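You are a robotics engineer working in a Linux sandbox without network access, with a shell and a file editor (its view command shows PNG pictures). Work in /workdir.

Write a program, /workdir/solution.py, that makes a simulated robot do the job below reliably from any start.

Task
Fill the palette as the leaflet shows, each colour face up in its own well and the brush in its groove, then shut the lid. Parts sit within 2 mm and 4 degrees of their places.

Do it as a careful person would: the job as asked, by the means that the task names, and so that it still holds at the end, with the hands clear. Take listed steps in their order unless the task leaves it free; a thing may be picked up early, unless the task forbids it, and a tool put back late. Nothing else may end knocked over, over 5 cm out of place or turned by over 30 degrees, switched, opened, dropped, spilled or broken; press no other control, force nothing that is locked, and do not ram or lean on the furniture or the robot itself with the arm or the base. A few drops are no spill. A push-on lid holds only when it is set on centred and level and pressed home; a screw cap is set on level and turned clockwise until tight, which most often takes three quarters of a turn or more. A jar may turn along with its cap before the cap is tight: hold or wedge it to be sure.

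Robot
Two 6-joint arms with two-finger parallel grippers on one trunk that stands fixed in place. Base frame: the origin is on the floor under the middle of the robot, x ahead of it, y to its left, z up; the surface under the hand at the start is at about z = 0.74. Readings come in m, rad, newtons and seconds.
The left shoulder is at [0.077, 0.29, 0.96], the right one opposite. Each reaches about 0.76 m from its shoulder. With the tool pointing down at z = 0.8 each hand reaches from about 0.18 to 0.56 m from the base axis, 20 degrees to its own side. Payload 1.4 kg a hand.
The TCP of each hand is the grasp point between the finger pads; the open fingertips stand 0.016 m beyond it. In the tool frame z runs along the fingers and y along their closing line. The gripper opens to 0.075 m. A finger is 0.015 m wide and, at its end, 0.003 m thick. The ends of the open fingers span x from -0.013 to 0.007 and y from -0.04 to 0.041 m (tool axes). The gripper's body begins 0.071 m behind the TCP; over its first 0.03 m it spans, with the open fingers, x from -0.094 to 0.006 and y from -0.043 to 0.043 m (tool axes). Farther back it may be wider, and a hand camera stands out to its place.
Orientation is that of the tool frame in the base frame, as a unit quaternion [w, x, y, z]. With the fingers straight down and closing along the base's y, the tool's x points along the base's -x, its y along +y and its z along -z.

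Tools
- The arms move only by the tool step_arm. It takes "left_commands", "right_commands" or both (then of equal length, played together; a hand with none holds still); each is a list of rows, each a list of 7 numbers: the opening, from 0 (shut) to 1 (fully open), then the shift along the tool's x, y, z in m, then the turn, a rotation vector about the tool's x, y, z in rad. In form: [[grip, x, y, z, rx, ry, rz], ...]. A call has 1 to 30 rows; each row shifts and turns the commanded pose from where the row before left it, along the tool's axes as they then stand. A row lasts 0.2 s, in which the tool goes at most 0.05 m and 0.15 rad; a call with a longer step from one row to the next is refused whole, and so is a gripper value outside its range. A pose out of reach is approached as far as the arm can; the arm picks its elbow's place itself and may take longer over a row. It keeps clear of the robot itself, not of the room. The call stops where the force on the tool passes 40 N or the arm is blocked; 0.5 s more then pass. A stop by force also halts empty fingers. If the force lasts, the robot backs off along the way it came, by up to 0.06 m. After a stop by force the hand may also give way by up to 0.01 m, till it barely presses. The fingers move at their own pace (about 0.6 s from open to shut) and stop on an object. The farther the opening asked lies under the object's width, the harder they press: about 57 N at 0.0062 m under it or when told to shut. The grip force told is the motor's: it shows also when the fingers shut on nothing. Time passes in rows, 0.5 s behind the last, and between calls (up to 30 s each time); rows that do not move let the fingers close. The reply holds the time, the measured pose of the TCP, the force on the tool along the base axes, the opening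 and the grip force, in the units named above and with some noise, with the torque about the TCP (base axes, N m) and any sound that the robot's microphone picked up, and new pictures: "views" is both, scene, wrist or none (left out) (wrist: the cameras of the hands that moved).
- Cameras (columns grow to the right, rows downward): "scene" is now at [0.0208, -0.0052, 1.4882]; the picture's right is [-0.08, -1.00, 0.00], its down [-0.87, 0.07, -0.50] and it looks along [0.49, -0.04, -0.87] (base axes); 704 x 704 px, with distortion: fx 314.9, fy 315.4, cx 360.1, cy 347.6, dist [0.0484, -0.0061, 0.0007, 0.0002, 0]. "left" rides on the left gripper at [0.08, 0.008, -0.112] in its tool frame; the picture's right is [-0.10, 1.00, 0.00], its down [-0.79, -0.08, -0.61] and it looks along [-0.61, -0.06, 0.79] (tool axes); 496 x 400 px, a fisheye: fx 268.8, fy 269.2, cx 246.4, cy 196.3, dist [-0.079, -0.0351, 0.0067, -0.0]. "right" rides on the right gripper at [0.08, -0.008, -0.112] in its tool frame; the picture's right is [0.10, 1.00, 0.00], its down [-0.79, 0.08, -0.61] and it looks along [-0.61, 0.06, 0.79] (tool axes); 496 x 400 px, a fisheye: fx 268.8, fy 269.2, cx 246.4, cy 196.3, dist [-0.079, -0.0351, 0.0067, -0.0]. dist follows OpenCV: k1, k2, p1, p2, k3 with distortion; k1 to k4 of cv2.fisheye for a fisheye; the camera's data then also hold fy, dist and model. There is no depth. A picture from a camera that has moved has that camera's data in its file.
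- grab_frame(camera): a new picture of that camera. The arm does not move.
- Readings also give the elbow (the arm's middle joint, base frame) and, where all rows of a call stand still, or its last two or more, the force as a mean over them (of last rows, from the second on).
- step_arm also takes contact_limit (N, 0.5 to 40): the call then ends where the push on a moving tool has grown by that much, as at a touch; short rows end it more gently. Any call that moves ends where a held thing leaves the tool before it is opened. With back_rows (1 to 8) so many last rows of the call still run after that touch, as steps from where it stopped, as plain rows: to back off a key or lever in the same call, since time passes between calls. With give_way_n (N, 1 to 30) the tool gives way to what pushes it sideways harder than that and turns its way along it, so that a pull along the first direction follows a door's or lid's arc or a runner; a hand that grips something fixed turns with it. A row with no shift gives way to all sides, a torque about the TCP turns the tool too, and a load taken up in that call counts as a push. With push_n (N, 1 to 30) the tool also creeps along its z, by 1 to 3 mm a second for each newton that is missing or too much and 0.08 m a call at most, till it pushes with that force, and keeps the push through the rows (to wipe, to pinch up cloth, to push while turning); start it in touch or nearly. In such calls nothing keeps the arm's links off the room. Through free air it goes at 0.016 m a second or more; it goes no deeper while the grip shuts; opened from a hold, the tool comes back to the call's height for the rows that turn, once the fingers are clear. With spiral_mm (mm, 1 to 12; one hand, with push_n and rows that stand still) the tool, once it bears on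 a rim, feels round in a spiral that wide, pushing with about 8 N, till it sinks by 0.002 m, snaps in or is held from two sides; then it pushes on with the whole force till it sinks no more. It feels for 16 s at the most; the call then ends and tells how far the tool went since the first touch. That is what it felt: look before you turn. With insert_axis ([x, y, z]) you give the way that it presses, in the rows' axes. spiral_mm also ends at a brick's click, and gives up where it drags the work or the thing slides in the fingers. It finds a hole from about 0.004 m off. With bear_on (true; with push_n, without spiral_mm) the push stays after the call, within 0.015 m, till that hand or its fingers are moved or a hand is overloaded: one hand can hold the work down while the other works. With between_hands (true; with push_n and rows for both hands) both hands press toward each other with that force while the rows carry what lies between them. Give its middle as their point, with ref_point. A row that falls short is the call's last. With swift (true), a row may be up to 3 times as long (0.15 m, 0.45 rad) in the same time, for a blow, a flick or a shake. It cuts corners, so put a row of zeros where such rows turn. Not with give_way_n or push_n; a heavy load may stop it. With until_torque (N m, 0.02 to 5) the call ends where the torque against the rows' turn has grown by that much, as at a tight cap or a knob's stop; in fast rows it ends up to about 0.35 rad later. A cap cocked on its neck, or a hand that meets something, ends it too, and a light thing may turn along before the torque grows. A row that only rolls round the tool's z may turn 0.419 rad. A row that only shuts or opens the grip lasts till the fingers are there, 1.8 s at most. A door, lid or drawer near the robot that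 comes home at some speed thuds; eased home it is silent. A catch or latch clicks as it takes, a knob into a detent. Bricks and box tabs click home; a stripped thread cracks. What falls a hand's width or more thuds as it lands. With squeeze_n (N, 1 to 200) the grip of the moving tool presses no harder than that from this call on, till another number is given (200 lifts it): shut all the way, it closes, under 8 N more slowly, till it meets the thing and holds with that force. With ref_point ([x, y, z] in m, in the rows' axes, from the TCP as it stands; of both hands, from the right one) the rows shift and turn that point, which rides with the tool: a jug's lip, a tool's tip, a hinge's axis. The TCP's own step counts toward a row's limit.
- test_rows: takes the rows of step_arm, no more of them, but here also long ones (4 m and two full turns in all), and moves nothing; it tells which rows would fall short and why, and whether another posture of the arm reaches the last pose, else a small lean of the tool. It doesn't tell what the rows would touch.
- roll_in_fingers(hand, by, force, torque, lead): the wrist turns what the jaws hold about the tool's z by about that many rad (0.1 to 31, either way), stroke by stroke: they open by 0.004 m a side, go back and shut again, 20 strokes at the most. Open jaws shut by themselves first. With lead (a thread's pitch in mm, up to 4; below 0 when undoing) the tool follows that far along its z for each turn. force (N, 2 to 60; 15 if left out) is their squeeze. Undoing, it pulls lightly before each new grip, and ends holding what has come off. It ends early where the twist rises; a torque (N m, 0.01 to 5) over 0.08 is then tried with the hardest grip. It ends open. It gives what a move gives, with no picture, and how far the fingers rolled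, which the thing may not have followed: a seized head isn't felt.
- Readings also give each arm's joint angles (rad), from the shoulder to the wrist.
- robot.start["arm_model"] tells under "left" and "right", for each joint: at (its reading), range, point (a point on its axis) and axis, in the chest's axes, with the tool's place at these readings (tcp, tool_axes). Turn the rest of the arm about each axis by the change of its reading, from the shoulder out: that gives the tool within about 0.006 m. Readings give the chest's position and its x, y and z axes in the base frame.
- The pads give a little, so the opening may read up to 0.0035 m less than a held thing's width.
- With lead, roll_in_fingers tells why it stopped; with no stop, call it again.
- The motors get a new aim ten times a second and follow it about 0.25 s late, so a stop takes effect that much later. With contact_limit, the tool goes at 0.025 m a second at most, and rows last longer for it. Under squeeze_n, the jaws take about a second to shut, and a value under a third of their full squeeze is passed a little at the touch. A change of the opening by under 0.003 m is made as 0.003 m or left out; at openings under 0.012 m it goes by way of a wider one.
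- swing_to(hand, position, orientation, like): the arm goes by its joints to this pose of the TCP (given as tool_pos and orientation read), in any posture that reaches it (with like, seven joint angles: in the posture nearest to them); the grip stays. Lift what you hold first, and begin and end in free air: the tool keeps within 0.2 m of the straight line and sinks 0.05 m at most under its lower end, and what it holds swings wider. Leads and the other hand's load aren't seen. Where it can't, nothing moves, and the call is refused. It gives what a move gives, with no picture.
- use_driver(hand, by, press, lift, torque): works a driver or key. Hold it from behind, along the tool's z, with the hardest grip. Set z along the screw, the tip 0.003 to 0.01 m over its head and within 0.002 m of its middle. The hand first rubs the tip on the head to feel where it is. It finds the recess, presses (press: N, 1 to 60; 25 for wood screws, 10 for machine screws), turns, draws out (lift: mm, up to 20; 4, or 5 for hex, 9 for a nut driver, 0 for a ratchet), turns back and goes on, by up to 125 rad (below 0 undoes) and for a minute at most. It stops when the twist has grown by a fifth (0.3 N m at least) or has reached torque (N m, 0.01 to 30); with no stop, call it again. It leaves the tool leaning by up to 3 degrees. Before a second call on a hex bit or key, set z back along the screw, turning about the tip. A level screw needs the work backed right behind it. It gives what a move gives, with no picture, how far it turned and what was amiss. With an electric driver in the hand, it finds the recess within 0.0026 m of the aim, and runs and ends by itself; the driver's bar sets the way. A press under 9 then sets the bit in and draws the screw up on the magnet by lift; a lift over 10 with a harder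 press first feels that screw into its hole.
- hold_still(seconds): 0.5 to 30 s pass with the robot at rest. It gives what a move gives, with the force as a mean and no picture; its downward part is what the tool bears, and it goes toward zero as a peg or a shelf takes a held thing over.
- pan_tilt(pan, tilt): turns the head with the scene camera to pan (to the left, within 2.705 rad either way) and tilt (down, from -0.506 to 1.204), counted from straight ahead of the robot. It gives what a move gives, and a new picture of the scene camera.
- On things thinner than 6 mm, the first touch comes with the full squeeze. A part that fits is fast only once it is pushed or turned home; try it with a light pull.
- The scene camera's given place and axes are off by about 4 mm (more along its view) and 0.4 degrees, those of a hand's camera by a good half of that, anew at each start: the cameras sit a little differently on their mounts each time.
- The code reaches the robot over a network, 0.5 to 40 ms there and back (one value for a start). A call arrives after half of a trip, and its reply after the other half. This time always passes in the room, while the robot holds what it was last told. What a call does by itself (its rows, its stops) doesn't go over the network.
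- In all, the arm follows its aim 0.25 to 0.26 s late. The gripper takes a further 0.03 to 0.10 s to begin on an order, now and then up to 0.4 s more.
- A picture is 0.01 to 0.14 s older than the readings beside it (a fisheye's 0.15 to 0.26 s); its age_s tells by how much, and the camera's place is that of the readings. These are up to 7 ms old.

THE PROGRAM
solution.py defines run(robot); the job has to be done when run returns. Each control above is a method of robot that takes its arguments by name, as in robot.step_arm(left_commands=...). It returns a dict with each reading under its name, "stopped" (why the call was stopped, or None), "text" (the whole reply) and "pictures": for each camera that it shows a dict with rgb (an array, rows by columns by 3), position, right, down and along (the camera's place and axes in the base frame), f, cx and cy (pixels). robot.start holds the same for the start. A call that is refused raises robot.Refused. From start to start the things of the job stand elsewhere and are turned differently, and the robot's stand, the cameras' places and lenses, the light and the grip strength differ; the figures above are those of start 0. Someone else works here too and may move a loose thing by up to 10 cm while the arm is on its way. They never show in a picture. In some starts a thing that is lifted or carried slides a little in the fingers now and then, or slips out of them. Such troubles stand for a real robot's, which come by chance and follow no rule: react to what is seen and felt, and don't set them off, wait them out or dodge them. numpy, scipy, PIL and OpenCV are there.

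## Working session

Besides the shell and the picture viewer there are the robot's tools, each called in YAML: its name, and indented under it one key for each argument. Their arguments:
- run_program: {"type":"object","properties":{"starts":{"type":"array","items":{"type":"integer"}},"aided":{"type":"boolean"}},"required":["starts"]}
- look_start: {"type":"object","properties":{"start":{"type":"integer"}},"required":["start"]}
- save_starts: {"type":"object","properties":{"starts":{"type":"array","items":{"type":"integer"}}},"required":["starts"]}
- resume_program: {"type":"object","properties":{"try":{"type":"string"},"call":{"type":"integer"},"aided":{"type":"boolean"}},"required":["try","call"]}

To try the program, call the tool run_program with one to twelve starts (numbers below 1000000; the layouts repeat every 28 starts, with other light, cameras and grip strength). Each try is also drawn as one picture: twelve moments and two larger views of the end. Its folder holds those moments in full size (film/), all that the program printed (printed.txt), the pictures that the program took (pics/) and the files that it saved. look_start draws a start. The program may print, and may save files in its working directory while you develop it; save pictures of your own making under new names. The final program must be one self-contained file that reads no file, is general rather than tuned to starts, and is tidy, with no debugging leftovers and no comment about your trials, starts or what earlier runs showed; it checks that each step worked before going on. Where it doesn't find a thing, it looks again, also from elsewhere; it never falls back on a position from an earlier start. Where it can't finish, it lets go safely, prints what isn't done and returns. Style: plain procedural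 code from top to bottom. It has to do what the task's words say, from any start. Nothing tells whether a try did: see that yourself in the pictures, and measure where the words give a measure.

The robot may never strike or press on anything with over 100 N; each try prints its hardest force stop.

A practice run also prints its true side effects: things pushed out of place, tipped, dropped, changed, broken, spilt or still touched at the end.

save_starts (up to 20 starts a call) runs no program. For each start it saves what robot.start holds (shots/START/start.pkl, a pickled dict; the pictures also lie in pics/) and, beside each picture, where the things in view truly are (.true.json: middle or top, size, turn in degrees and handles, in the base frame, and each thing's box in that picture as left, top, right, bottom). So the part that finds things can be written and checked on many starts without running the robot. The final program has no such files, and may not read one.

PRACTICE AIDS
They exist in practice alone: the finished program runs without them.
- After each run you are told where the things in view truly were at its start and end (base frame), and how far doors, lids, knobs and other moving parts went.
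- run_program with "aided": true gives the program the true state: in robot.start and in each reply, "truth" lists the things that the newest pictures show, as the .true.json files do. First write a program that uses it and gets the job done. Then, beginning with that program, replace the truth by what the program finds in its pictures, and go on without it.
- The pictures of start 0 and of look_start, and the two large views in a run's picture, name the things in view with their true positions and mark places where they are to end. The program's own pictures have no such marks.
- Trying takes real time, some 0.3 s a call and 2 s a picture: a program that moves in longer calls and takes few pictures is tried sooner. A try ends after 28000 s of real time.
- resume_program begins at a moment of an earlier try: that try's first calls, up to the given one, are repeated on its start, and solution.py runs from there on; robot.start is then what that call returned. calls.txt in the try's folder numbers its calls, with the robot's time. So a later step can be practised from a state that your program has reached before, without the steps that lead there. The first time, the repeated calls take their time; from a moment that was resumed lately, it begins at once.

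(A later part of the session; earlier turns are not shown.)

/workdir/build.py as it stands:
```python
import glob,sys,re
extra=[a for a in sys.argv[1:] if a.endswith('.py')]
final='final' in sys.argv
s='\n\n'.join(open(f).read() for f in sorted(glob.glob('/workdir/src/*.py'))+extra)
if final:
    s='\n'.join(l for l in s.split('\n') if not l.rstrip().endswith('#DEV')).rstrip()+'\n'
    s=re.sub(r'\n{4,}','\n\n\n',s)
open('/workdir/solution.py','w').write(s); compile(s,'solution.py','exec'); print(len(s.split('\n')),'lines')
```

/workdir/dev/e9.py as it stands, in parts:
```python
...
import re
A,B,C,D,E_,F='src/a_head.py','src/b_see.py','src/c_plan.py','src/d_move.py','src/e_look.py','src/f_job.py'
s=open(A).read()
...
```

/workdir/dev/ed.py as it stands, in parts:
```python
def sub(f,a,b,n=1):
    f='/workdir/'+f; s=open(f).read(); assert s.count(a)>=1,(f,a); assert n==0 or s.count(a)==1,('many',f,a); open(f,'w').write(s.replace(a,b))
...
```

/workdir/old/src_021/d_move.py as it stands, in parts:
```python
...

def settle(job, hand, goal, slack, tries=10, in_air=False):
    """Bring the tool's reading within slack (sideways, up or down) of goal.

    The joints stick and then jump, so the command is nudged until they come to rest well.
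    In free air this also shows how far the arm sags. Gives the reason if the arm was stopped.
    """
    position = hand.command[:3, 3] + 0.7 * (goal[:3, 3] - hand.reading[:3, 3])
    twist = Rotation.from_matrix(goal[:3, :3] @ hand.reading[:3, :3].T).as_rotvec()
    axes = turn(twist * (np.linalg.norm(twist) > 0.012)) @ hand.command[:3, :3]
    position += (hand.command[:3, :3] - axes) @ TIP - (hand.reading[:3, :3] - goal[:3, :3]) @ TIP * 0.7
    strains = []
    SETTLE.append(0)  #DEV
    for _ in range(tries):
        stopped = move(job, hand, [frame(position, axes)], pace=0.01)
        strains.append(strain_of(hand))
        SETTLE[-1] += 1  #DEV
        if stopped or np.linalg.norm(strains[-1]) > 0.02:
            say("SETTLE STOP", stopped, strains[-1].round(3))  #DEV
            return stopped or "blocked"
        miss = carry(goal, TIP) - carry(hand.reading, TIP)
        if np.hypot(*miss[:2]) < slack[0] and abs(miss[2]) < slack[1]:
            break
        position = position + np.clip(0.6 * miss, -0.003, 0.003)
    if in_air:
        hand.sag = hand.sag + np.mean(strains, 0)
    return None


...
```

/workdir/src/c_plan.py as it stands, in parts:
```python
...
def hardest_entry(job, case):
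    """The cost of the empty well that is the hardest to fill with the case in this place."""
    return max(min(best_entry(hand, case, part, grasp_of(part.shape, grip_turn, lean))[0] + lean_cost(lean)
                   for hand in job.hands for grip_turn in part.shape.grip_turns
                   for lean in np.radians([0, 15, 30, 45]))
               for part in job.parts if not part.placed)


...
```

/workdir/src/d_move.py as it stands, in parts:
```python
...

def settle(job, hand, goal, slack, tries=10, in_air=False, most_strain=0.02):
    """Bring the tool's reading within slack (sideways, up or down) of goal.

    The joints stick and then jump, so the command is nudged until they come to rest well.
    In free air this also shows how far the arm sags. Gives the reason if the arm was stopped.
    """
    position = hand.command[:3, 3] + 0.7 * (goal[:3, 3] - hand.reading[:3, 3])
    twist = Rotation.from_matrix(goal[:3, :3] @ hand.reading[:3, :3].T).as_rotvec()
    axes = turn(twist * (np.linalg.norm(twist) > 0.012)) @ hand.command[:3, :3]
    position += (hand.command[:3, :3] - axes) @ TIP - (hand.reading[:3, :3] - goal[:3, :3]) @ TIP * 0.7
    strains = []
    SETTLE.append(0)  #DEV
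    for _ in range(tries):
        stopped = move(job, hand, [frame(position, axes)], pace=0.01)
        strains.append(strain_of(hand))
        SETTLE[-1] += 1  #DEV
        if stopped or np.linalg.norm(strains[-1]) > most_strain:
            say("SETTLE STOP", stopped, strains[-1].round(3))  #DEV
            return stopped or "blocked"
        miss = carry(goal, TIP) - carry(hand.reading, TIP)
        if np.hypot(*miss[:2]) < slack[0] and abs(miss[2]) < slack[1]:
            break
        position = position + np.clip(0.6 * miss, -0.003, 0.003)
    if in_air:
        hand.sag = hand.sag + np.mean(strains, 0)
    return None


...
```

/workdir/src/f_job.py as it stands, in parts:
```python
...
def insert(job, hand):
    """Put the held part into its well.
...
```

```bash
cd /workdir && cat src/f_job.py src/z_dev.py; cat dev/t4.py
```

```text
# ---------------------------------------------------------------- taking and placing

def lies_on_case(case, pose):
    return (abs(carry(inverse(case.pose), pose[:3, 3])[:2]) < CASE_HALF).all()


def grasp_pose(hand, part, grasp, seen, on_case):
    """The tool's pose for taking the part, square to what it lies on."""
    normal = hand.case.pose[:3, 2] if on_case else seen[:3, 2] if tilt_of(seen) < 0.13 else UP
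    if part.shape is BRUSH:
        normal = unit(UP - seen[:3, 0] * seen[2, 0])
    sideways = unit(np.cross(normal, seen[:3, 0]))
    position = seen[:3, 3]
    if on_case:
        too_low = part.shape.bite + 0.0005 - carry(inverse(hand.case.pose), position)[2]
        position = position + normal * (too_low if part.shape is BRUSH else max(too_low, 0))
    return frame(position, np.c_[np.cross(sideways, normal), sideways, normal]) @ grasp.tool


def take(job, hand, part, grasp):
    """Pick the part up; tells whether the hand now holds it."""
    shape = part.shape
    on_case = lies_on_case(job.case, part.pose)
    opening = grasp.width + (0.008 if on_case else 0.012)
    pose = best_taking(job, hand, part, grasp)[1]
    part.failed.append(pose @ grasp.tool)
    above = stand_off(hand, job.case, pose @ grasp.tool, opening, 0.045)
    if not travel(job, hand, job.case, above, grip=opening, look=True):
        return False
    if on_case and not see_case(job, hand, search=True):
        return False
    if on_case and shape is not BRUSH and check_seat(job, hand, part):
        return False
    seen = see_part(job, hand, part, pose)
    if seen is None:
        return False
    say("skew", six(inverse(pose) @ seen), "aim", aim_of(hand, above).round(2))  #DEV
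    case = hand.case if on_case else SimpleNamespace(
        pose=shifted(job.case.pose, seen[:3, 3] - pose[:3, 3]), lid=job.case.lid)
    if not np.isfinite(awkwardness(hand, case, grasp_pose(hand, part, grasp, seen, on_case)[None], opening)[0]):
        say("pick infeasible")  #DEV
        return False
    seen = come_round(job, hand, part, grasp, seen, on_case)
    if seen is not None:
        move(job, hand, grip=0, rest=7, squeeze_n=SQUEEZE, look=True)
        hand.held, hand.grasp = part, SimpleNamespace(**{**vars(grasp), "tool": inverse(seen) @ hand.reading})
        if abs(hand.opening - grasp.width) > 0.004 or not see_held(hand):
            say("BAD GRIP", hand.opening)  #DEV
            hand.held = None
            move(job, hand, grip=opening, rest=3)
        else:  #DEV
            say("shut", hand.opening, six(grasp.tool @ inverse(hand.grasp.tool)), "range %.1f" % hand.dev_range)  #DEV
    back_off(job, hand, case)
    return still_held(hand)


def come_round(job, hand, part, grasp, seen, on_case):
    """Bring the open fingers round the part; gives its pose, or None if that fails."""
    def look_again(point=None, normal=None):
        move(job, hand, look=True)
        now = track_part(hand, part, seen)
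        if now is None or part.shape is BRUSH:
            return now
        if on_case:
            return pose_on_case(hand, part, now) if see_case(job, hand) else None
        return now if point is None else on_ray(hand.view, now, point, normal)

    if settle(job, hand, shifted(grasp_pose(hand, part, grasp, seen, on_case), 0.011 * UP), (0.002, 0.002), in_air=True):
        return None
    seen = look_again()
    if seen is not None and part.shape is not BRUSH and not on_case:
        # A light touch on the ground beside the pan tells its height better than the camera does.
        beside = grasp_pose(hand, part, grasp, seen, on_case)[:3, 3] - hand.reading[:3, 3]
        if not touch_down(job, hand, beside * [0.7, 0.7, 1] - 0.005 * UP, 0.02):
            say("NO TOUCH")  #DEV
            return None
        normal = seen[:3, 2] if tilt_of(seen) < 0.13 else UP
        dev_before = seen  #DEV
        seen = look_again(lowest_tip(hand, normal) + normal * (part.shape.height + 0.0004), normal)
        say("touch", None if seen is None else six(inverse(dev_before) @ seen), "F", hand.force[2], "cmd", ((hand.command - hand.reading)[:3, 3] * 1000).round(1))  #DEV
        relax(job, hand, 1.0)
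    for _ in range(3):
        if seen is None or settle(job, hand, grasp_pose(hand, part, grasp, seen, on_case), (0.0012, 0.0009)):
            return None
        seen = look_again(seen[:3, 3])
        if seen is not None:
            miss = carry(inverse(seen), carry(hand.reading, TIP) - carry(grasp_pose(hand, part, grasp, seen, on_case), TIP) + seen[:3, 3])
            say("round", (miss * 1000).round(1), SETTLE[-2:])  #DEV
            if np.hypot(*miss[:2]) < 0.002 and abs(miss[2]) < 0.0013:
                return seen
    return None


def still_held(hand):
    if hand.held and hand.opening < hand.grasp.width - 0.004:
        say("SLIPPED OUT", hand.held.name, hand.reading[:3, 3].round(3))  #DEV
        hand.held = None
    return hand.held is not None


def let_go(job, hand, case):
    relax(job, hand)
    move(job, hand, grip=hand.grasp.width + 0.005, rest=3)
    hand.held = None
    back_off(job, hand, case, look=True)


def set_down(job, hand):
    """Leave the held part on bare table, to be taken afresh."""
    part = hand.held
    for _ in range(2):
        pose = plan_set_down(job, hand)
        say("set down at", aim_of(hand, pose).round(2))  #DEV
        if travel(job, hand, job.case, shifted(pose, CARRY_HEIGHT * UP)) or not still_held(hand):
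            break
        back_off(job, hand, job.case)
    if still_held(hand):
        touch_down(job, hand, (0.012 - CARRY_HEIGHT) * UP, 0.06)
        part.pose, part.failed = hand.reading @ inverse(hand.grasp.tool), []
        part.set_downs += 1
        let_go(job, hand, job.case)


def approach_well(job, hand):
    """Carry the part to a look at the case from near its well; gives its angle there, or None."""
    part, angle = hand.held, None
    for _ in range(4):
        cost, best = best_entry(hand, hand.case, part, hand.grasp, angle)
        if not np.isfinite(cost):
            say("entry infeasible")  #DEV
            return None
        if angle is not None and abs(wrap(best - angle)) < 0.2:
            return best
        angle = best
        pose = hand.case.pose @ laid_on_rim(part, angle) @ hand.grasp.tool
        above = stand_off(hand, hand.case, pose, hand.opening, CARRY_HEIGHT - 0.004)
        arrived = travel(job, hand, hand.case, above, look=True)
        if not still_held(hand) or (arrived and not see_held(hand)):
            return None
        if not (arrived and case_is_near(job, hand)):
            angle = None
            if not survey(job):
                return None
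        else:  #DEV
            say("case skew", six(inverse(job.case.pose) @ hand.case.pose), "%.2f" % hand.dev_share, "aim", aim_of(hand, above).round(2), "cost %.1f" % cost)  #DEV
    return None


def ways_home(hand, angle):
    """Along which ways, in the case's frame, a finger and then the shut tips are to push the held part home.

    A way that is not needed is zero.
    """
    part = hand.held
    forward, left, _ = turn(UP * (angle + hand.grasp.turn)).T
    sideways = left * np.copysign(part.shape is not BRUSH, left[1])
    if part.shape is ROUND:
        return sideways, np.zeros(3)
    return sideways, min(forward, -forward, key=lambda way: plan_push(hand, hand.case, part, way, ASIDE)[0] - way[1])


def dev_off(hand, angle):  #DEV
    tip = carry(inverse(hand.case.pose), lowest_tip(hand, hand.case.pose[:3, 2]))[2]  #DEV
    return six(inverse(hand.case.pose @ laid_on_rim(hand.held, 0)) @ hand.reading @ inverse(hand.grasp.tool) @ flat_frame(0, 0, 0, -angle)) + " tip %.1f range %.1f share %.2f room %.0f" % (tip * 1000, hand.dev_range, hand.dev_share, 1000 * lid_room(hand.case, hand.reading[None], hull_points(hand.opening))[0])  #DEV
def lay_on_rim(job, hand, angle, offset):
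    """Lower the held part onto its well's rim, so far off its middle; tells whether that worked."""
    def goal(gap):
        return hand.case.pose @ laid_on_rim(hand.held, angle, offset + gap * UP) @ hand.grasp.tool

    for gap, slack in [(0.01, (0.002, 0.002))] + [(0.004, (0.001, 0.0015))] * 3:
        if settle(job, hand, goal(gap), slack, in_air=True):
            return False
        move(job, hand, look=True)
        if not (see_held(hand) and see_case(job, hand)):
            return False
        if gap < 0.005 and np.linalg.norm(carry(goal(gap), TIP)[:2] - carry(hand.reading, TIP)[:2]) < 0.0015:
            break
    return not settle(job, hand, goal(0.001), (0.001, 0.001), tries=6)


def lower_fingers(job, hand, pose, opening):
    """Bring the fingers down to this pose in the case's frame, looking on the way; tells whether they got there."""
    above = stand_off(hand, hand.case, hand.case.pose @ pose, opening, CARRY_HEIGHT)
    if not (travel(job, hand, hand.case, above, grip=opening, look=True) and case_is_near(job, hand)):
        return False
    for rise in (0.014, 0.008):
        before = hand.case.pose
        if settle(job, hand, shifted(before @ pose, rise * UP), (0.002, 0.002), in_air=True):
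            return False
        move(job, hand, look=True)
        if not (see_case(job, hand) and close_to(hand.case.pose, before, 0.008, 0.05)):
            return False
    return not settle(job, hand, hand.case.pose @ pose, (0.002, 0.001), tries=6)


def push_home(job, hand, part, way, short):
    """Push a part that lies so short of its well along way with the shut fingertips."""
    cost, pose = plan_push(hand, hand.case, part, way, short)
    say("push", part.name, way.round(1), "%.1f cost %.1f" % (short * 1000, cost), aim_of(hand, hand.case.pose @ pose).round(2), "askew %.0f" % np.degrees(wrap(yaw_of(pose @ frame(axes=POINTING_DOWN)) - np.arctan2(way[1], way[0]))))  #DEV
    if not np.isfinite(cost):
        return
    if lower_fingers(job, hand, shifted(pose, -(short + 0.004) * way), 0):
        sweep(job, hand, shifted(pose, 0.0025 * way), way)
        move(job, hand, look=True)  #DEV
        say("pushed", " ".join(hand.dev_seq), dev_truth(part))  #DEV
    back_off(job, hand, hand.case)


def work_in(job, hand, part, way):
    """Push the part, which the hand has just left at its well, till it is seen to be seated."""
    lookout, opening, short = inverse(hand.case.pose) @ hand.command, hand.grip, ASIDE
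    part.placed = True
    for _ in range(4):
        if way.any():
            push_home(job, hand, part, way, short)
            if part.shape is not BRUSH:
                travel(job, hand, hand.case, hand.case.pose @ lookout, grip=opening, look=True)
        off = off_seat(job, hand, part)
        if off is None or np.linalg.norm(off[:2, 3]) > 0.015:
            break
        if is_seated(part, off):
            return
        way, short = way_to_seat(part, off)
    part.placed = False


def insert(job, hand):
    """Put the held part into its well.

    The arm cannot hit a well that is so tight. So the part is laid on the rim, a little aside,
    and pushed across: it tips into the well, whose wall then guides it home.
    """
    part = hand.held
    for _ in range(3):
        angle = approach_well(job, hand)
        if angle is None:
            return
        sideways, lengthways = ways_home(hand, angle)
        if lay_on_rim(job, hand, angle, -ASIDE * (sideways + lengthways)):
            say("laid", sideways.round(1), lengthways.round(1), dev_off(hand, angle), SETTLE[-3:])  #DEV
            move(job, hand, grip=hand.grasp.width + 0.005, rest=3)
            hand.held, part.pose = None, job.case.pose @ seat_of(part)
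            move(job, hand, look=True)  #DEV
            say("released", dev_truth(part))  #DEV
            if sideways.any():
                end = laid_on_rim(part, angle, 0.005 * sideways - ASIDE * lengthways) @ hand.grasp.tool
                sweep(job, hand, end, sideways)
                move(job, hand, look=True)  #DEV
                say("swept", " ".join(hand.dev_seq), dev_truth(part))  #DEV
            back_off(job, hand, hand.case, look=True)
            work_in(job, hand, part, lengthways)
            return
        back_off(job, hand, hand.case)
        if not still_held(hand):
            return


def pull_case_nearer(job):
    """Pinch a wall of the case and draw it a little toward the robot."""
    cost, pinch, hand = min(((*plan_case_pull(job, hand), hand) for hand in job.hands), key=lambda plan: plan[0])
    say("PULL", hand.name, cost, six(pinch))  #DEV
    if not np.isfinite(cost):
        return
    if lower_fingers(job, hand, pinch, WALL_OPENING):
        move(job, hand, grip=0, rest=7, squeeze_n=SQUEEZE)
        start = hand.reading
        say("pinched", hand.opening)  #DEV
        for _ in range(30 if hand.opening > 0.003 else 0):
            job.pulled = True
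            gone = hand.reading[:3, 3] - start[:3, 3]
            say("  ", (gone * 1000).round(1), (strain_of(hand) * 1000).round(), hand.opening, hand.force)  #DEV
            if gone @ unit(CASE_PULL) > np.linalg.norm(CASE_PULL) or hand.opening < 0.003:
                break
            step = 0.004 * unit(CASE_PULL) - np.clip(0.5 * (gone[2] - 0.001), -0.002, 0.002) * UP
            if move(job, hand, [shifted(hand.command, step)]):
                break
        relax(job, hand, 0.8)
        move(job, hand, grip=WALL_OPENING, rest=3)
        job.case = hand.case = SimpleNamespace(
            pose=shifted(job.case.pose, (hand.reading - start)[:3, 3] * [1, 1, 0]), lid=job.case.lid)
    back_off(job, hand, hand.case)


def bring_within_reach(job):
    """Pull the case nearer, once at most, if a well is hard to reach and that helps."""
    for _ in range(3):
        if job.pulled or job.in_reach is job.case:
            return
        nearer = SimpleNamespace(pose=shifted(job.case.pose, CASE_PULL), lid=job.case.lid)
        cost = hardest_entry(job, job.case)
        if cost > HARD_ENTRY_COST and hardest_entry(job, nearer) < 0.8 * cost:
            pull_case_nearer(job)
            survey(job)
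        else:
            job.in_reach = job.case


def transfer(job, part):
    """One go at bringing the part into its well, or at least to a better place for that."""
    bring_within_reach(job)
    found = survey(job, part)
    if found and part.shape is BRUSH and lies_on_case(job.case, part.pose):
        found = not check_seat(job, None, part) and survey(job, part)
    plan = plan_transfer(job, part) if found else None
    if plan is None:
        say("no plan")  #DEV
        return
    hand, grasp, stop_over = plan
    say("==", part.name, hand.name, "turn %.1f" % grasp.turn, "lean %.0f" % np.degrees(np.arccos(-grasp.tool[2, 2])), "stop" * int(stop_over), job.dev_costs)  #DEV
    if take(job, hand, part, grasp) and not stop_over:
        insert(job, hand)
    if still_held(hand):
        set_down(job, hand)


# ---------------------------------------------------------------- the lid

def shut_lid(job):
    """Lead the lid down from behind and press it till its catch clicks."""
    if not survey(job):
        return False
    case = job.case
    plans = [(*plan_lid_push(hand, case, along), hand, along) for hand in job.hands
             for along in (-0.085, -0.045, 0, 0.045, 0.085)]
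    _, aims, hand, along = min(plans, key=lambda plan: plan[0] + 10 * abs(plan[3]))
    behind = aims[0] + np.r_[0.025 * case.pose[:3, 1], 0, 0, 0]
    say("lid", hand.name, along, behind.round(2))  #DEV
    if not travel(job, hand, case, aim_poses(behind + [0, 0, 0.05, 0, 0, 0])[0], grip=0):
        return False
    job.scene = head_view(job.robot.grab_frame(camera="scene")["pictures"]["scene"])
    dev_scene(job.scene)  #DEV
    now = find_case_from_head(job)
    if now is not None and not close_to(now, case.pose, 0.015, 0.1):
        return False
    hand.heard = ""
    move(job, hand, aim_poses([behind, *aims[:-2]]), pace=0.008)
    down = SimpleNamespace(pose=case.pose, lid=0.0)
    presses = np.array([[*carry(case.pose, [x, -0.045, 0.025]), aims[-1, 3], lean, 0]
                        for x in np.arange(-0.06, 0.061, 0.02) for lean in np.radians(np.arange(0, 41, 5))])
    costs = awkwardness(hand, down, aim_poses(presses), 0)
    costs += 20 * abs(carry(inverse(case.pose), presses[:, :3])[:, 0])
    move(job, hand, aim_poses(presses[costs.argmin()]), pace=0.01)
    for _ in range(30):
        if move(job, hand, [shifted(hand.command, -0.004 * UP)], rest=2) or "click" in hand.heard:
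            break
    say("pressed", hand.force, hand.heard)  #DEV
    back_off(job, hand, down)
    if "click" in hand.heard:
        job.case = down
    return job.case is down


# ---------------------------------------------------------------- the job

def unmark_strays(job):
    """Take a part as not placed after all if the head camera shows it elsewhere and not in its well."""
    for part in job.parts:
        seat = job.case.pose @ seat_of(part)
        if spot_part(job.scene, part, seat[:3, 3], (0.004, 0.004), [yaw_of(seat)])[0] < 0.2:
            say("NOT IN WELL?", part.name)  #DEV
            part.pose = None
            part.placed = find_part_from_head(job, part) is None


def fill(job):
    """Bring the parts into their wells in the leaflet's order; tells whether all are in."""
    for part in job.parts:
        for _ in range(MOST_TRIES):
            if not part.placed:
                transfer(job, part)
                dev_save()  #DEV
        if not part.placed:
            return False
    return True


def run(robot):
    parts = [SimpleNamespace(name=name, shape=shape, well=well, colour=colour, pose=None, placed=False,
                             failed=[], set_downs=0)
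             for name, (shape, well, colour) in LEAFLET.items()]
    hands = [new_hand(robot.start, "left", 1), new_hand(robot.start, "right", -1)]
    job = SimpleNamespace(robot=robot, hands=hands, parts=parts, scene=None,
                          case=None, case_score=0, in_reach=None, pulled=False)
    if not survey(job):
        print("Nothing is done: the palette was not found.")
        return
    for hand in hands:
        calibrate(job, hand)
    filled = fill(job)
    if filled and survey(job):
        unmark_strays(job)
        filled = fill(job)
    shut = filled and any(shut_lid(job) for _ in range(3))
    for hand in hands:
        park(job, hand)
    survey(job)  #DEV
    dev_save()  #DEV
    if not shut:
        print("Not done:", ", ".join([part.name for part in parts if not part.placed] + ["shutting the lid"]))
import pickle, time, os  #DEV
DEVLOG = []  #DEV
def dev_call(hand, reply, options):  #DEV
    DEVLOG.append(dict(kind="call", hand=hand.name, t=reply["time_s"], cmd=hand.command, read=hand.reading, F=hand.force, op=hand.opening, stopped=reply["stopped"], options=options, text=reply["text"], truth=reply.get("truth")))  #DEV
    if reply["stopped"] or "heard" in reply["text"] or "sound" in reply["text"]: say("   !", reply["time_s"], hand.name, reply["stopped"], [l for l in reply["text"].split("\n") if "sound" in l or "heard" in l])  #DEV
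DEVN = [0]  #DEV
def dev_view(hand):  #DEV
    DEVN[0] += 1  #DEV
    p = dict(hand.view.picture); p["rgb"] = cv2.imencode(".png", p["rgb"])[1]  #DEV
    DEVLOG.append(dict(kind="view", n=DEVN[0], hand=hand.name, picture=p, op=hand.opening, mount=hand.mount, given_mount=hand.given_mount, reading=hand.reading, white=hand.white))  #DEV
def dev_note(kind, **k):  #DEV
    DEVLOG.append(dict(kind=kind, n=DEVN[0], **k))  #DEV
def dev_save():  #DEV
    pickle.dump(DEVLOG, open("log.pkl", "wb"))  #DEV
def six(pose):  #DEV
    return "[%.2f %.2f %.2f | %.1f %.1f %.1f]" % (*pose[:3, 3] * 1000, *np.degrees(Rotation.from_matrix(pose[:3, :3]).as_rotvec()))  #DEV
def say(*a):  #DEV
    with open("dev.txt", "a") as f: print("#%d" % DEVN[0], *a, file=f)  #DEV
SETTLE = []  #DEV
def dev_scene(view):  #DEV
    DEVN[0] += 1  #DEV
    p = dict(view.picture); p["rgb"] = cv2.imencode(".png", p["rgb"])[1]  #DEV
    DEVLOG.append(dict(kind="view", n=DEVN[0], hand="scene", picture=p))  #DEV
def dev_truth(part):  #DEV
    t = [e["truth"] for e in DEVLOG if e["kind"] == "call"][-1]  #DEV
    if not t: return ""  #DEV
    t = t["things"] if isinstance(t, dict) else t  #DEV
    c = [x for x in t if x["name"] == "palette case"]  #DEV
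    if not c: return "?"  #DEV
    C = flat_frame(*c[0]["centre"][:2], 0.751, np.radians(c[0]["yaw"]))  #DEV
    o = [(carry(inverse(C @ flat_frame(*part.well, 0)), x["centre"]) * 1000, x.get("tilt")) for x in t if x["name"].endswith((" pan", "d brush"))]  #DEV
    d, tilt = min(o, key=lambda x: np.linalg.norm(x[0]))  #DEV
    return "TRUTH %s tilt %s" % (d.round(0), tilt)  #DEV
_run = run  #DEV
def run(robot):  #DEV
    try: _run(robot)  #DEV
    finally: dev_save()  #DEV
import sys; sys.path.insert(0,'dev')
from show import *
names=['pink','orange','red','purple','green','teal','blue','brown','cream','yellow','brush']
def world(s):
    d=pickle.load(open(f'shots/{s}/start.pkl','rb')); t=json.load(open(f'shots/{s}/pics/000_scene.true.json'))['things']
    c=[x for x in t if x['name']=='palette case'][0]; T=dict(zip(names,[x for x in t if x['name'].endswith((' pan','d brush'))]))
    job=SimpleNamespace(hands=[new_hand(d,'left',1),new_hand(d,'right',-1)],case=SimpleNamespace(pose=flat_frame(*c['centre'][:2],.751,np.radians(c['yaw'])),lid=LID_OPEN),parts=list(parts_().values()))
    for h in job.hands: h.case=job.case
    job.scene=head_view(d['pictures']['scene'])
    for p in job.parts: p.pose=flat_frame(*T[p.name]['centre'][:2],TABLE_Z+p.shape.lying,np.radians(T[p.name]['yaw']))
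    return job
def say(*a): pass
def route(h,job,a,b,pts):
    h.held=len(pts)!=len(hull_points(0)); t0=time.time(); r=find_route(h,job.case,a,b,pts); TT.append(time.time()-t0)
    return 'X' if r is None else ('^' if r[:,2].max()>max(a[2],b[2])+.03 else '-')
TT=[]
import show; show.say=say
if __name__=='__main__':
  print(' '*3,' '.join('%-20s'%k for k in LEAFLET))
  for s in (eval(sys.argv[1]) if len(sys.argv)>1 else range(28)):
    job=world(s); out=[]; t0=time.time(); TT.clear(); c=hardest_entry(job,job.case); out.append('%4.1f'%c)
    if c>HARD_ENTRY_COST:
        out.append(str([round(plan_case_pull(job,h)[0],1) for h in job.hands])); job.case.pose=shifted(job.case.pose,CASE_PULL); c2=hardest_entry(job,job.case); out.append('PULL %.1f'%c2)
        if not c2<.8*c: job.case.pose=shifted(job.case.pose,-CASE_PULL); out.append('no')
    for p in job.parts:
        pre=''
        for k in range(3):
            r=plan_transfer(job,p)
            if r is None: break
            h,g,stop=r; pk=np.array([0.25,0.45*h.side,0.93,0.5*h.side,0,0]); op=g.width+.014
            pose=best_taking(job,h,p,g)[1]@g.tool
            a=aim_of(h,stand_off(h,job.case,pose,op,.045)); rs=route(h,job,pk,a,hull_points(op))
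            a=aim_of(h,stand_off(h,job.case,pose,g.width,CARRY_HEIGHT))
            pts=np.vstack([hull_points(g.width),carry(inverse(g.tool),body_points(p.shape))])
            if not stop: break
            h.held,h.grasp=p,g; q=plan_set_down(job,h); p.pose=q@inverse(g.tool); p.failed=[]; p.set_downs+=1
            b=aim_of(h,shifted(q,CARRY_HEIGHT*UP)); rs+=route(h,job,a,b,pts)
            pre+=h.name[0]+rs.replace('-','')+'>'
        if r is None: out.append(pre+'NONE'); continue
        c,e=best_entry(h,h.case,p,g); P=(job.case.pose@laid_on_rim(p,e)@g.tool)[None]
        h.held,h.grasp=p,g; sw,lw=ways_home(h,e); push=''
        if lw.any():
            pc,pp=plan_push(h,h.case,p,lw,ASIDE); am=aim_of(h,h.case.pose@pp); push=' P%.1f a%.0f l%.0f'%(pc,np.degrees(wrap(am[3]-yaw_of(h.case.pose)-np.arctan2(lw[1],lw[0]))),np.degrees(am[4]))
        b=aim_of(h,stand_off(h,job.case,P[0],g.width,CARRY_HEIGHT-.004)); rs+=route(h,job,a,b,pts)+route(h,job,b,pk,hull_points(op))
        out.append('%s'%(p.name[:2]+':'+pre+'%s%s %2.0f r%.0f s%.0f'%(h.name[0].upper(),rs.replace('-',''),np.degrees(np.arccos(-P[0,2,2])),1000*lid_room(job.case,P,hull_points(g.width+.004))[0],1000*spare_reach(h,P)[0])+push))
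    print('%2d '%s,*out,'%.1f %.1f'%(time.time()-t0,max(TT)),flush=True)
```

```bash
cd /workdir && cat > dev/e10.py <<'E'
import sys; sys.path.insert(0,'dev')
from ed import *
sub('src/c_plan.py','for lean in np.radians([0, 15, 30, 45]))','for lean in np.radians(np.arange(0, 46, 5)))')
sub('src/d_move.py',', in_air=False, most_strain=0.02):',', in_air=False):')
sub('src/d_move.py','> most_strain:','> 0.02:')
E
cat dev/ed.py; python dev/e10.py && python build.py && python dev/t4.py "range(28)" | cut -c1-330
```

```text
def sub(f,a,b,n=1):
    f='/workdir/'+f; s=open(f).read(); assert s.count(a)>=1,(f,a); assert n==0 or s.count(a)==1,('many',f,a); open(f,'w').write(s.replace(a,b))
def fn(f,name,new):
    """replace the top-level function name by new"""
    import re
    f='/workdir/'+f; s=open(f).read(); m=re.search(r'^def %s\(.*?(?=^\S|\Z)'%name,s,re.S|re.M) 
    m=re.search(r'^def %s\(.*?\n(?=\n\n\S|\Z)'%name,s,re.S|re.M); assert m,name
    open(f,'w').write(s[:m.start()]+new.strip('\n')+'\n'+s[m.end():] if new.strip() else s[:m.start()]+s[m.end():].lstrip('\n'))
1730 lines
    purple               red                  orange               pink                 brown                blue                 teal                 green                yellow               cream                brush               
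 0   4.4 pu:l>R 30 r22 s93 re:L 30 r22 s37 or:R  5 r9 s37 pi:L  5 r12 s59 br:l>R  0 r48 s48 bl:R  5 r44 s41 te:L  5 r46 s51 gr:L  0 r46 s62 ye:R 15 r46 s37 P0.5 a90 l15 cr:R 30 r22 s73 P1.4 a-75 l20 br:R  0 r82 s66 P0.0 a90 l-0 4.5 0.3
 1   4.0 pu:L 30 r22 s37 re:L 30 r22 s66 or:R 30 r22 s53 pi:L  5 r12 s30 br:L 20 r38 s41 bl:R  0 r36 s32 te:L  0 r36 s46 gr:L  0 r46 s51 ye:R  5 r47 s65 P0.5 a-90 l15 cr:R 10 r8 s38 P2.3 a-90 l30 br:R  0 r82 s45 P0.0 a-90 l-0 2.5 0.0
 2  21.7 [np.float64(1.2), np.float64(1.2)] PULL 8.0 pu:l^>L^ 10 r6 s49 re:L^ 10 r6 s76 or:R  5 r8 s49 pi:L^  5 r12 s60 br:l^>L  5 r34 s32 bl:R 15 r45 s69 te:L^  0 r46 s57 gr:L^  5 r44 s58 ye:R 25 r44 s35 P0.9 a90 l20 cr:R 35 r23 s25 P1.7 a-75 l25 br:R  5 r82 s51 P0.0 a90 l-0 12.5 1.8
 3   6.7 pu:L^  0 r7 s32 re:L^ 10 r6 s82 or:r>L  5 r10 s56 pi:L^  5 r12 s58 br:L^ 10 r39 s36 bl:r>L  0 r36 s39 te:L^ 10 r46 s79 gr:L^  0 r46 s68 ye:r>L 20 r45 s30 P1.4 a0 l15 cr:r>L^ 20 r5 s48 P1.0 a-90 l20 br:r>L 15 r81 s43 P0.0 a-90 l-0 15.5 2.3
 4   5.9 pu:R 30 r22 s56 re:l>R 30 r22 s44 or:R 30 r22 s30 pi:L 30 r19 s25 br:l>R 20 r39 s50 bl:R 20 r39 s39 te:L 30 r45 s38 gr:L 25 r38 s40 ye:R 15 r28 s38 P0.0 a-90 l-0 cr:R 30 r22 s66 P2.0 a0 l25 br:R  5 r79 s31 P0.2 a-90 l10 3.4 0.0
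 5   4.4 pu:R 30 r22 s71 re:L 30 r22 s29 or:R  5 r10 s37 pi:l>R  5 r10 s38 br:L 25 r38 s43 bl:R^  0 r46 s66 te:l>R  0 r46 s40 gr:L 25 r38 s36 ye:R 15 r28 s75 P0.0 a90 l-0 cr:R^  5 r10 s31 P0.3 a90 l-0 br:R  5 r79 s57 P0.0 a90 l-0 6.4 0.9
 6   4.0 pu:L 30 r22 s98 re:L 30 r22 s123 or:r>L 30 r22 s132 pi:L  5 r12 s46 br:L  5 r43 s41 bl:R 20 r32 s31 te:L  0 r46 s68 gr:L  0 r46 s76 ye:R 15 r28 s54 P0.0 a90 l5 cr:R 30 r22 s80 P1.2 a90 l20 br:R 15 r81 s40 P0.0 a-90 l5 3.3 0.1
 7   4.0 pu:L 30 r22 s26 re:L 30 r22 s55 or:R 30 r22 s41 pi:L  5 r12 s39 br:L 20 r31 s31 bl:R 15 r33 s37 te:L  5 r34 s42 gr:L  0 r39 s48 ye:R  5 r47 s52 P0.5 a-90 l15 cr:R 30 r22 s107 P0.4 a90 l5 br:R  5 r82 s45 P0.0 a-90 l-0 2.9 0.0
 8  10.3 pu:L^ 10 r6 s27 re:L  5 r10 s48 or:R 30 r22 s81 pi:L^  5 r12 s62 br:L^ 15 r42 s38 bl:R 15 r33 s33 te:L^  5 r46 s70 gr:L^  0 r46 s69 ye:r>L 25 r44 s30 P1.6 a0 l20 cr:R 35 r23 s16 P3.0 a-75 l35 br:R 10 r81 s40 P0.0 a90 l-0 9.7 1.3
 9   9.1 pu:R 30 r22 s66 re:l>R 30 r16 s41 or:R 25 r8 s32 pi:l>R 35 r9 s34 br:l>R 10 r39 s51 bl:R  5 r24 s26 te:l>R 25 r38 s38 gr:R 35 r48 s40 ye:R 15 r28 s75 P0.0 a90 l-0 cr:R 30 r22 s76 P0.3 a90 l-0 br:R 15 r81 s52 P0.0 a90 l-0 4.5 0.2
10   inf [np.float64(1.1), np.float64(1.2)] PULL 7.0 pu:L^  0 r7 s32 re:L^  5 r10 s50 or:R 30 r22 s113 pi:L^  5 r12 s61 br:L^ 10 r39 s35 bl:R  5 r42 s36 te:L^  0 r46 s60 gr:L^  0 r46 s71 ye:R 25 r44 s28 P1.2 a75 l20 cr:r>L^ 20 r5 s33 P1.0 a-90 l20 br:R  5 r82 s42 P0.0 a90 l-0 14.1 1.9
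11  19.6 [np.float64(1.4), np.float64(4.9)] PULL 10.0 pu:L 30 r16 s31 re:L  5 r10 s32 or:r>L  5 r10 s30 pi:L  5 r12 s64 br:L  5 r21 s23 bl:r>L 10 r46 s42 te:L  0 r48 s43 gr:L  0 r46 s65 ye:R 30 r61 s30 P2.4 a0 l25 cr:R 40 r24 s33 P4.1 a-15 l35 br:r>L 10 r81 s38 P0.0 a-90 l-0 5.0 0.2
12  12.4 pu:l>R 30 r16 s32 re:l>R 30 r22 s49 or:R 30 r22 s71 pi:L  5 r11 s58 br:l>R 25 r38 s45 bl:R 20 r39 s43 te:L^ 15 r45 s53 gr:L  5 r46 s48 ye:R 35 r62 s31 P2.0 a-75 l30 cr:R 40 r24 s20 P3.8 a-75 l35 br:R 15 r81 s44 P0.0 a90 l5 5.3 0.6
13  23.3 [np.float64(6.1), np.float64(3.9)] PULL 12.6 pu:l>R^ 10 r6 s32 re:l>R 25 r8 s50 or:R 30 r9 s33 pi:l>R 35 r8 s16 br:l>R  5 r34 s30 bl:R 25 r38 s40 te:l>R 30 r36 s27 gr:l>R 40 r27 s34 ye:R 15 r46 s74 P1.0 a0 l-0 cr:R  0 r9 s38 P4.2 a60 l5 br:R 25 r79 s23 P1.3 a0 l15 8.7 0.4
14   4.1 pu:L 30 r22 s68 re:L 30 r22 s79 or:R 30 r22 s37 pi:L 30 r22 s93 br:L 15 r33 s34 bl:R  0 r25 s30 te:L  0 r46 s42 gr:L  0 r46 s48 ye:R  0 r47 s69 P0.5 a-90 l15 cr:R 30 r22 s115 P0.3 a90 l-0 br:R  5 r82 s52 P0.0 a-90 l-0 3.5 0.2
15   5.0 pu:R  5 r10 s74 re:l>R  5 r10 s71 or:R^  5 r10 s62 pi:l>R  5 r9 s42 br:l>R  0 r46 s74 bl:R^  5 r44 s44 te:l>R  5 r46 s48 gr:l>R 15 r46 s52 ye:R^  5 r47 s101 P0.9 a-75 l15 cr:R^  5 r9 s102 P3.2 a-75 l30 br:R^ 25 r79 s137 P0.0 a90 l-0 9.4 1.1
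16   4.6 pu:L^  5 r10 s50 re:L^  5 r10 s61 or:R 30 r22 s93 pi:L^  5 r12 s70 br:L^  0 r31 s37 bl:R 15 r45 s46 te:L^  0 r46 s71 gr:L^  0 r46 s79 ye:r>L 15 r46 s43 P1.2 a0 l10 cr:r>L 10 r8 s47 P4.6 a45 l-0 br:R 10 r81 s39 P0.0 a90 l-0 17.4 3.6
17   6.4 pu:l>R  5 r10 s56 re:l>R  5 r10 s30 or:R^ 20 r5 s43 pi:l>R 25 r8 s45 br:l>R  0 r46 s37 bl:r>R 10 r39 s42 te:l>R 20 r46 s43 gr:l>R 25 r38 s36 ye:R  5 r44 s55 P1.0 a0 l-0 cr:R  5 r10 s70 P0.3 a90 l-0 br:R 25 r79 s88 P0.0 a90 l-0 8.4 0.9
18   6.4 pu:R 30 r22 s72 re:L 30 r22 s31 or:R 30 r16 s38 pi:L 35 r23 s35 br:L 20 r39 s30 bl:R^ 10 r39 s48 te:L 25 r35 s39 gr:L 25 r38 s33 ye:R  5 r44 s57 P0.5 a-90 l15 cr:R  0 r9 s68 P2.8 a-90 l30 br:R 25 r79 s127 P0.0 a90 l-0 4.1 0.6
19   4.3 pu:L 30 r22 s71 re:L 30 r22 s65 or:r>L 30 r22 s55 pi:L 30 r22 s43 br:L  5 r47 s33 bl:r>L  5 r43 s27 te:L 20 r39 s50 gr:L 20 r39 s37 ye:R 15 r28 s68 P0.0 a90 l5 cr:R  5 r10 s30 P0.3 a90 l5 br:R 20 r80 s33 P0.0 a90 l-0 3.6 0.1
20   4.0 pu:L 30 r22 s73 re:L 30 r22 s97 or:R 30 r22 s80 pi:L  5 r12 s31 br:L  5 r34 s34 bl:R  5 r48 s43 te:L  0 r46 s52 gr:L  0 r46 s64 ye:R 15 r28 s108 P0.0 a90 l-0 cr:R 30 r22 s138 P0.3 a90 l-0 br:R  0 r82 s65 P0.0 a-90 l-0 3.1 0.2
21  21.3 [np.float64(1.6), np.float64(1.6)] PULL 10.5 pu:L  5 r6 s26 re:L^  0 r7 s56 or:R 30 r22 s62 pi:L  5 r12 s64 br:L^ 15 r42 s37 bl:R 20 r39 s40 te:L  0 r46 s49 gr:L^  0 r46 s69 ye:R 30 r61 s27 P2.0 a-75 l30 cr:R 40 r24 s32 P3.9 a-60 l35 br:R 15 r81 s39 P0.0 a90 l5 8.1 1.1
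22  16.5 [np.float64(1.8), np.float64(1.2)] PULL 7.2 pu:L^ 25 r8 s68 re:L^ 10 r6 s48 or:R  5 r8 s36 pi:L^  5 r12 s52 br:L^ 20 r40 s39 bl:R  5 r42 s37 te:L^  5 r46 s47 gr:L^  0 r46 s60 ye:R 25 r50 s26 P1.0 a-90 l25 cr:R 35 r23 s31 P2.1 a-75 l30 br:R  5 r82 s49 P0.0 a90 l-0 10.5 1.2
23   4.2 pu:l>R 30 r22 s98 re:L 30 r22 s49 or:R 30 r22 s89 pi:L  5 r12 s61 br:l>R  0 r46 s50 bl:R  5 r46 s45 te:L  0 r36 s37 gr:L  5 r44 s40 ye:R  0 r47 s43 P0.5 a90 l15 cr:R 30 r22 s96 P0.6 a90 l-0 br:R  0 r82 s51 P0.0 a-90 l-0 3.8 0.2
24  11.8 pu:L  5 r10 s32 re:L  5 r10 s60 or:R 30 r22 s75 pi:L^  5 r12 s69 br:L^ 10 r44 s38 bl:R 20 r39 s47 te:L^  0 r46 s63 gr:L^  0 r46 s76 ye:r>L 20 r45 s31 P1.3 a0 l15 cr:R 40 r24 s24 P3.3 a-75 l35 br:R 10 r81 s34 P0.0 a90 l-0 9.5 1.7
25   4.6 pu:R 30 r22 s37 re:l>R 30 r22 s38 or:R 30 r22 s35 pi:L 30 r22 s62 br:l>R 20 r39 s31 bl:R 20 r39 s32 te:L 20 r46 s42 gr:L 10 r44 s35 ye:r>R 25 r50 s47 P1.6 a0 l20 cr:R 30 r22 s30 P2.3 a-0 l25 br:R  5 r82 s27 P0.3 a-90 l15 3.8 0.1
26   6.8 pu:R 30 r22 s79 re:l>R 30 r22 s55 or:R 30 r22 s29 pi:l>R 35 r20 s29 br:l>R  5 r34 s43 bl:R 20 r39 s49 te:l>R 20 r31 s31 gr:l>R 25 r34 s30 ye:R 20 r45 s81 P0.5 a-90 l15 cr:R 30 r22 s107 P0.4 a90 l5 br:R  5 r82 s35 P0.0 a-90 l-0 4.1 0.0
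27   4.8 pu:L^  5 r10 s56 re:L^  5 r10 s69 or:R  5 r8 s35 pi:L^  5 r12 s76 br:L^  5 r46 s45 bl:R  0 r48 s41 te:L^  0 r46 s72 gr:L^  0 r46 s83 ye:R 20 r39 s31 P0.6 a-90 l20 cr:R 30 r22 s36 P1.7 a-75 l25 br:R  0 r82 s49 P0.0 a90 l-0 11.9 1.6
```

run_program:
  starts: [11,13,16,22]
  aided: true

```text
start 11: the program ran to its end; ended at 1176 s after 1011 calls; force stops 0; side effects: none; picture: runs/023_start11/film.png
truly, at the start (base frame, m): palette case middle [0.541, 0.064, 0.745], turned -41.0 degrees; round colour pan middle [0.431, 0.414, 0.748], turned -95.0 degrees; round colour pan middle [0.504, -0.187, 0.748], turned -90.0 degrees; round colour pan middle [0.492, 0.34, 0.748], turned -95.0 degrees; round colour pan middle [0.418, 0.279, 0.748], turned -95.0 degrees; round colour pan middle [0.424, 0.347, 0.748], turned -95.0 degrees; round colour pan middle [0.499, 0.408, 0.748], turned -95.0 degrees; round colour pan middle [0.504, -0.12, 0.748], turned -90.0 degrees; round colour pan middle [0.486, 0.272, 0.748], turned -95.0 degrees; oblong powder pan middle [0.435, -0.29, 0.748], turned -90.0 degrees; oblong powder pan middle [0.504, -0.275, 0.748], turned -90.0 degrees; double-ended brush middle [0.434, -0.162, 0.756], turned -90.0 degrees; pan and brush tray middle [0.47, -0.205, 0.748], turned -90.0 degrees; face cloth middle [0.496, 0.566, 0.758], its own corners [[0.594, 0.654, 0.756], [0.405, 0.655, 0.747], [0.396, 0.503, 0.747], [0.594, 0.476, 0.751]], 39% lying open; face cloth tray middle [0.495, 0.565, 0.76], turned -90.0 degrees; pressed pan tray middle [0.458, 0.343, 0.745], turned -95.0 degrees
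truly, at the end (base frame, m): palette case middle [0.5, 0.064, 0.745], turned -42.0 degrees; round colour pan middle [0.456, 0.151, 0.75], turned 81.0 degrees; round colour pan middle [0.485, 0.125, 0.75], turned -55.0 degrees; round colour pan middle [0.516, 0.098, 0.75], turned 70.0 degrees; round colour pan middle [0.546, 0.072, 0.75], turned -160.0 degrees; round colour pan middle [0.429, 0.121, 0.75], turned 177.0 degrees; round colour pan middle [0.459, 0.094, 0.75], turned 141.0 degrees; round colour pan middle [0.489, 0.068, 0.75], turned -86.0 degrees; round colour pan middle [0.519, 0.041, 0.75], turned 92.0 degrees; oblong powder pan middle [0.586, 0.036, 0.75], turned -42.0 degrees; oblong powder pan middle [0.558, 0.006, 0.75], turned -42.0 degrees; double-ended brush middle [0.474, 0.032, 0.751], turned 138.0 degrees; pressed pan tray middle [0.458, 0.343, 0.745], turned -95.0 degrees; face cloth middle [0.496, 0.566, 0.758], its own corners [[0.594, 0.654, 0.756], [0.405, 0.655, 0.747], [0.396, 0.503, 0.747], [0.594, 0.476, 0.751]], 39% lying open; face cloth tray middle [0.495, 0.565, 0.76], turned -90.0 degrees; pan and brush tray middle [0.47, -0.205, 0.748], turned -90.0 degrees
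truly, parts that move: palette lid turns from 0 (shut) to 108 (open) degrees: 108.7 at the start, -0 to 110 on the way, -0 at the end

start 13: the program ran to its end; ended at 1123 s after 956 calls; force stops 0; side effects: none; picture: runs/023_start13/film.png
truly, at the start (base frame, m): palette case middle [0.587, -0.06, 0.745], turned 176.0 degrees; round colour pan middle [0.48, 0.247, 0.748], turned -93.0 degrees; round colour pan middle [0.537, -0.34, 0.748], turned -85.0 degrees; round colour pan middle [0.544, 0.176, 0.748], turned -93.0 degrees; round colour pan middle [0.473, 0.112, 0.748], turned -93.0 degrees; round colour pan middle [0.477, 0.18, 0.748], turned -93.0 degrees; round colour pan middle [0.548, 0.244, 0.748], turned -93.0 degrees; round colour pan middle [0.519, -0.265, 0.748], turned -16.0 degrees; round colour pan middle [0.541, 0.109, 0.748], turned -93.0 degrees; oblong powder pan middle [0.478, -0.449, 0.748], turned -85.0 degrees; oblong powder pan middle [0.545, -0.428, 0.748], turned -85.0 degrees; double-ended brush middle [0.465, -0.322, 0.756], turned -85.0 degrees; face cloth middle [0.546, 0.416, 0.758], its own corners [[0.644, 0.504, 0.756], [0.455, 0.505, 0.747], [0.446, 0.353, 0.747], [0.644, 0.326, 0.751]], 39% lying open; face cloth tray middle [0.545, 0.415, 0.76], turned -90.0 degrees; pan and brush tray middle [0.505, -0.361, 0.748], turned -85.0 degrees; pressed pan tray middle [0.511, 0.178, 0.745], turned -93.0 degrees
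truly, at the end (base frame, m): palette case middle [0.545, -0.064, 0.745], turned 175.0 degrees; round colour pan middle [0.633, -0.107, 0.75], turned -91.0 degrees; round colour pan middle [0.593, -0.104, 0.75], turned -87.0 degrees; round colour pan middle [0.553, -0.101, 0.75], turned 20.0 degrees; round colour pan middle [0.513, -0.098, 0.75], turned -148.0 degrees; round colour pan middle [0.636, -0.066, 0.75], turned -126.0 degrees; round colour pan middle [0.596, -0.063, 0.75], turned -77.0 degrees; round colour pan middle [0.557, -0.061, 0.75], turned 11.0 degrees; round colour pan middle [0.516, -0.058, 0.75], turned -36.0 degrees; oblong powder pan middle [0.46, -0.093, 0.75], turned -5.0 degrees; oblong powder pan middle [0.463, -0.053, 0.75], turned -5.0 degrees; double-ended brush middle [0.548, -0.022, 0.751], turned 176.0 degrees; pan and brush tray middle [0.505, -0.361, 0.748], turned -85.0 degrees; face cloth middle [0.546, 0.416, 0.758], its own corners [[0.644, 0.504, 0.756], [0.455, 0.505, 0.747], [0.446, 0.353, 0.747], [0.644, 0.326, 0.751]], 39% lying open; face cloth tray middle [0.545, 0.415, 0.76], turned -90.0 degrees; pressed pan tray middle [0.511, 0.178, 0.745], turned -93.0 degrees
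truly, parts that move: palette lid turns from 0 (shut) to 108 (open) degrees: 108.7 at the start, -0 to 110 on the way, -0 at the end

start 16: the program ran to its end; ended at 1028 s after 846 calls; force stops 0; side effects: none; picture: runs/023_start16/film.png
truly, at the start (base frame, m): palette case middle [0.428, 0.06, 0.745], turned 9.0 degrees; round colour pan middle [0.434, 0.389, 0.748], turned -88.0 degrees; round colour pan middle [0.49, -0.179, 0.748], turned -83.0 degrees; round colour pan middle [0.504, 0.323, 0.748], turned -88.0 degrees; round colour pan middle [0.438, 0.253, 0.748], turned -88.0 degrees; round colour pan middle [0.436, 0.321, 0.748], turned -88.0 degrees; round colour pan middle [0.502, 0.391, 0.748], turned -88.0 degrees; round colour pan middle [0.482, -0.113, 0.748], turned -83.0 degrees; round colour pan middle [0.506, 0.255, 0.748], turned -88.0 degrees; oblong powder pan middle [0.435, -0.29, 0.748], turned -83.0 degrees; oblong powder pan middle [0.501, -0.266, 0.748], turned -83.0 degrees; double-ended brush middle [0.417, -0.163, 0.756], turned -83.0 degrees; palette lid middle [0.414, 0.15, 0.81], turned to 108.7 degrees (shut 0.0, open 108.0); pressed pan tray middle [0.47, 0.322, 0.745], turned -88.0 degrees; pan and brush tray middle [0.459, -0.201, 0.748], turned -83.0 degrees; face cloth middle [0.496, 0.566, 0.758], its own corners [[0.594, 0.654, 0.756], [0.405, 0.655, 0.747], [0.396, 0.503, 0.747], [0.594, 0.476, 0.751]], 39% lying open
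truly, at the end (base frame, m): palette case middle [0.428, 0.06, 0.745], turned 9.0 degrees; round colour pan middle [0.334, 0.081, 0.75], turned -98.0 degrees; round colour pan middle [0.372, 0.087, 0.75], turned 20.0 degrees; round colour pan middle [0.412, 0.093, 0.75], turned 143.0 degrees; round colour pan middle [0.452, 0.099, 0.75], turned 169.0 degrees; round colour pan middle [0.339, 0.041, 0.75], turned -151.0 degrees; round colour pan middle [0.379, 0.048, 0.75], turned -153.0 degrees; round colour pan middle [0.419, 0.054, 0.75], turned -93.0 degrees; round colour pan middle [0.457, 0.06, 0.75], turned 124.0 degrees; oblong powder pan middle [0.505, 0.108, 0.75], turned 9.0 degrees; oblong powder pan middle [0.511, 0.069, 0.75], turned -171.0 degrees; double-ended brush middle [0.434, 0.019, 0.751], turned -171.0 degrees; pressed pan tray middle [0.469, 0.322, 0.745], turned -88.0 degrees; face cloth middle [0.496, 0.566, 0.758], its own corners [[0.594, 0.654, 0.756], [0.405, 0.655, 0.747], [0.396, 0.503, 0.747], [0.594, 0.476, 0.751]], 39% lying open; face cloth tray middle [0.495, 0.565, 0.76], turned -90.0 degrees; pan and brush tray middle [0.459, -0.201, 0.748], turned -83.0 degrees
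truly, parts that move: palette lid turns from 0 (shut) to 108 (open) degrees: 108.7 at the start, -0 to 109.2 on the way, -0 at the end

start 22: the program ran to its end; ended at 919 s after 774 calls; force stops 0; side effects: none; picture: runs/023_start22/film.png
truly, at the start (base frame, m): palette case middle [0.503, -0.009, 0.745], turned -14.0 degrees; round colour pan middle [0.453, 0.306, 0.748], turned -80.0 degrees; round colour pan middle [0.544, -0.235, 0.748], turned -88.0 degrees; round colour pan middle [0.533, 0.252, 0.748], turned -80.0 degrees; round colour pan middle [0.478, 0.172, 0.748], turned -80.0 degrees; round colour pan middle [0.466, 0.239, 0.748], turned -80.0 degrees; round colour pan middle [0.52, 0.319, 0.748], turned -80.0 degrees; round colour pan middle [0.523, -0.18, 0.748], turned 97.0 degrees; round colour pan middle [0.545, 0.185, 0.748], turned -80.0 degrees; oblong powder pan middle [0.478, -0.34, 0.748], turned -88.0 degrees; oblong powder pan middle [0.547, -0.323, 0.748], turned -88.0 degrees; double-ended brush middle [0.473, -0.212, 0.756], turned -88.0 degrees; palette lid middle [0.526, 0.079, 0.81], turned to 108.7 degrees (shut 0.0, open 108.0); pan and brush tray middle [0.511, -0.254, 0.748], turned -88.0 degrees; face cloth middle [0.546, 0.516, 0.758], its own corners [[0.644, 0.604, 0.756], [0.455, 0.605, 0.747], [0.446, 0.453, 0.747], [0.644, 0.426, 0.751]], 39% lying open; face cloth tray middle [0.545, 0.515, 0.76], turned -90.0 degrees
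truly, at the end (base frame, m): palette case middle [0.464, -0.013, 0.745], turned -15.0 degrees; round colour pan middle [0.384, 0.044, 0.75], turned -145.0 degrees; round colour pan middle [0.424, 0.034, 0.75], turned -11.0 degrees; round colour pan middle [0.463, 0.024, 0.75], turned 137.0 degrees; round colour pan middle [0.501, 0.015, 0.75], turned 42.0 degrees; round colour pan middle [0.374, 0.005, 0.75], turned -93.0 degrees; round colour pan middle [0.414, -0.005, 0.75], turned -169.0 degrees; round colour pan middle [0.452, -0.015, 0.75], turned 104.0 degrees; round colour pan middle [0.491, -0.025, 0.75], turned -76.0 degrees; oblong powder pan middle [0.552, 0.0, 0.75], turned -15.0 degrees; oblong powder pan middle [0.543, -0.038, 0.75], turned -15.0 degrees; double-ended brush middle [0.455, -0.053, 0.751], turned 166.0 degrees; face cloth middle [0.546, 0.516, 0.758], its own corners [[0.644, 0.604, 0.756], [0.455, 0.605, 0.747], [0.446, 0.453, 0.747], [0.644, 0.426, 0.751]], 39% lying open; face cloth tray middle [0.545, 0.515, 0.76], turned -90.0 degrees; pressed pan tray middle [0.499, 0.245, 0.745], turned -79.0 degrees; pan and brush tray middle [0.511, -0.254, 0.748], turned -88.0 degrees
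truly, parts that move: palette lid turns from 0 (shut) to 108 (open) degrees: 108.7 at the start, -0 to 110 on the way, -0 at the end
```

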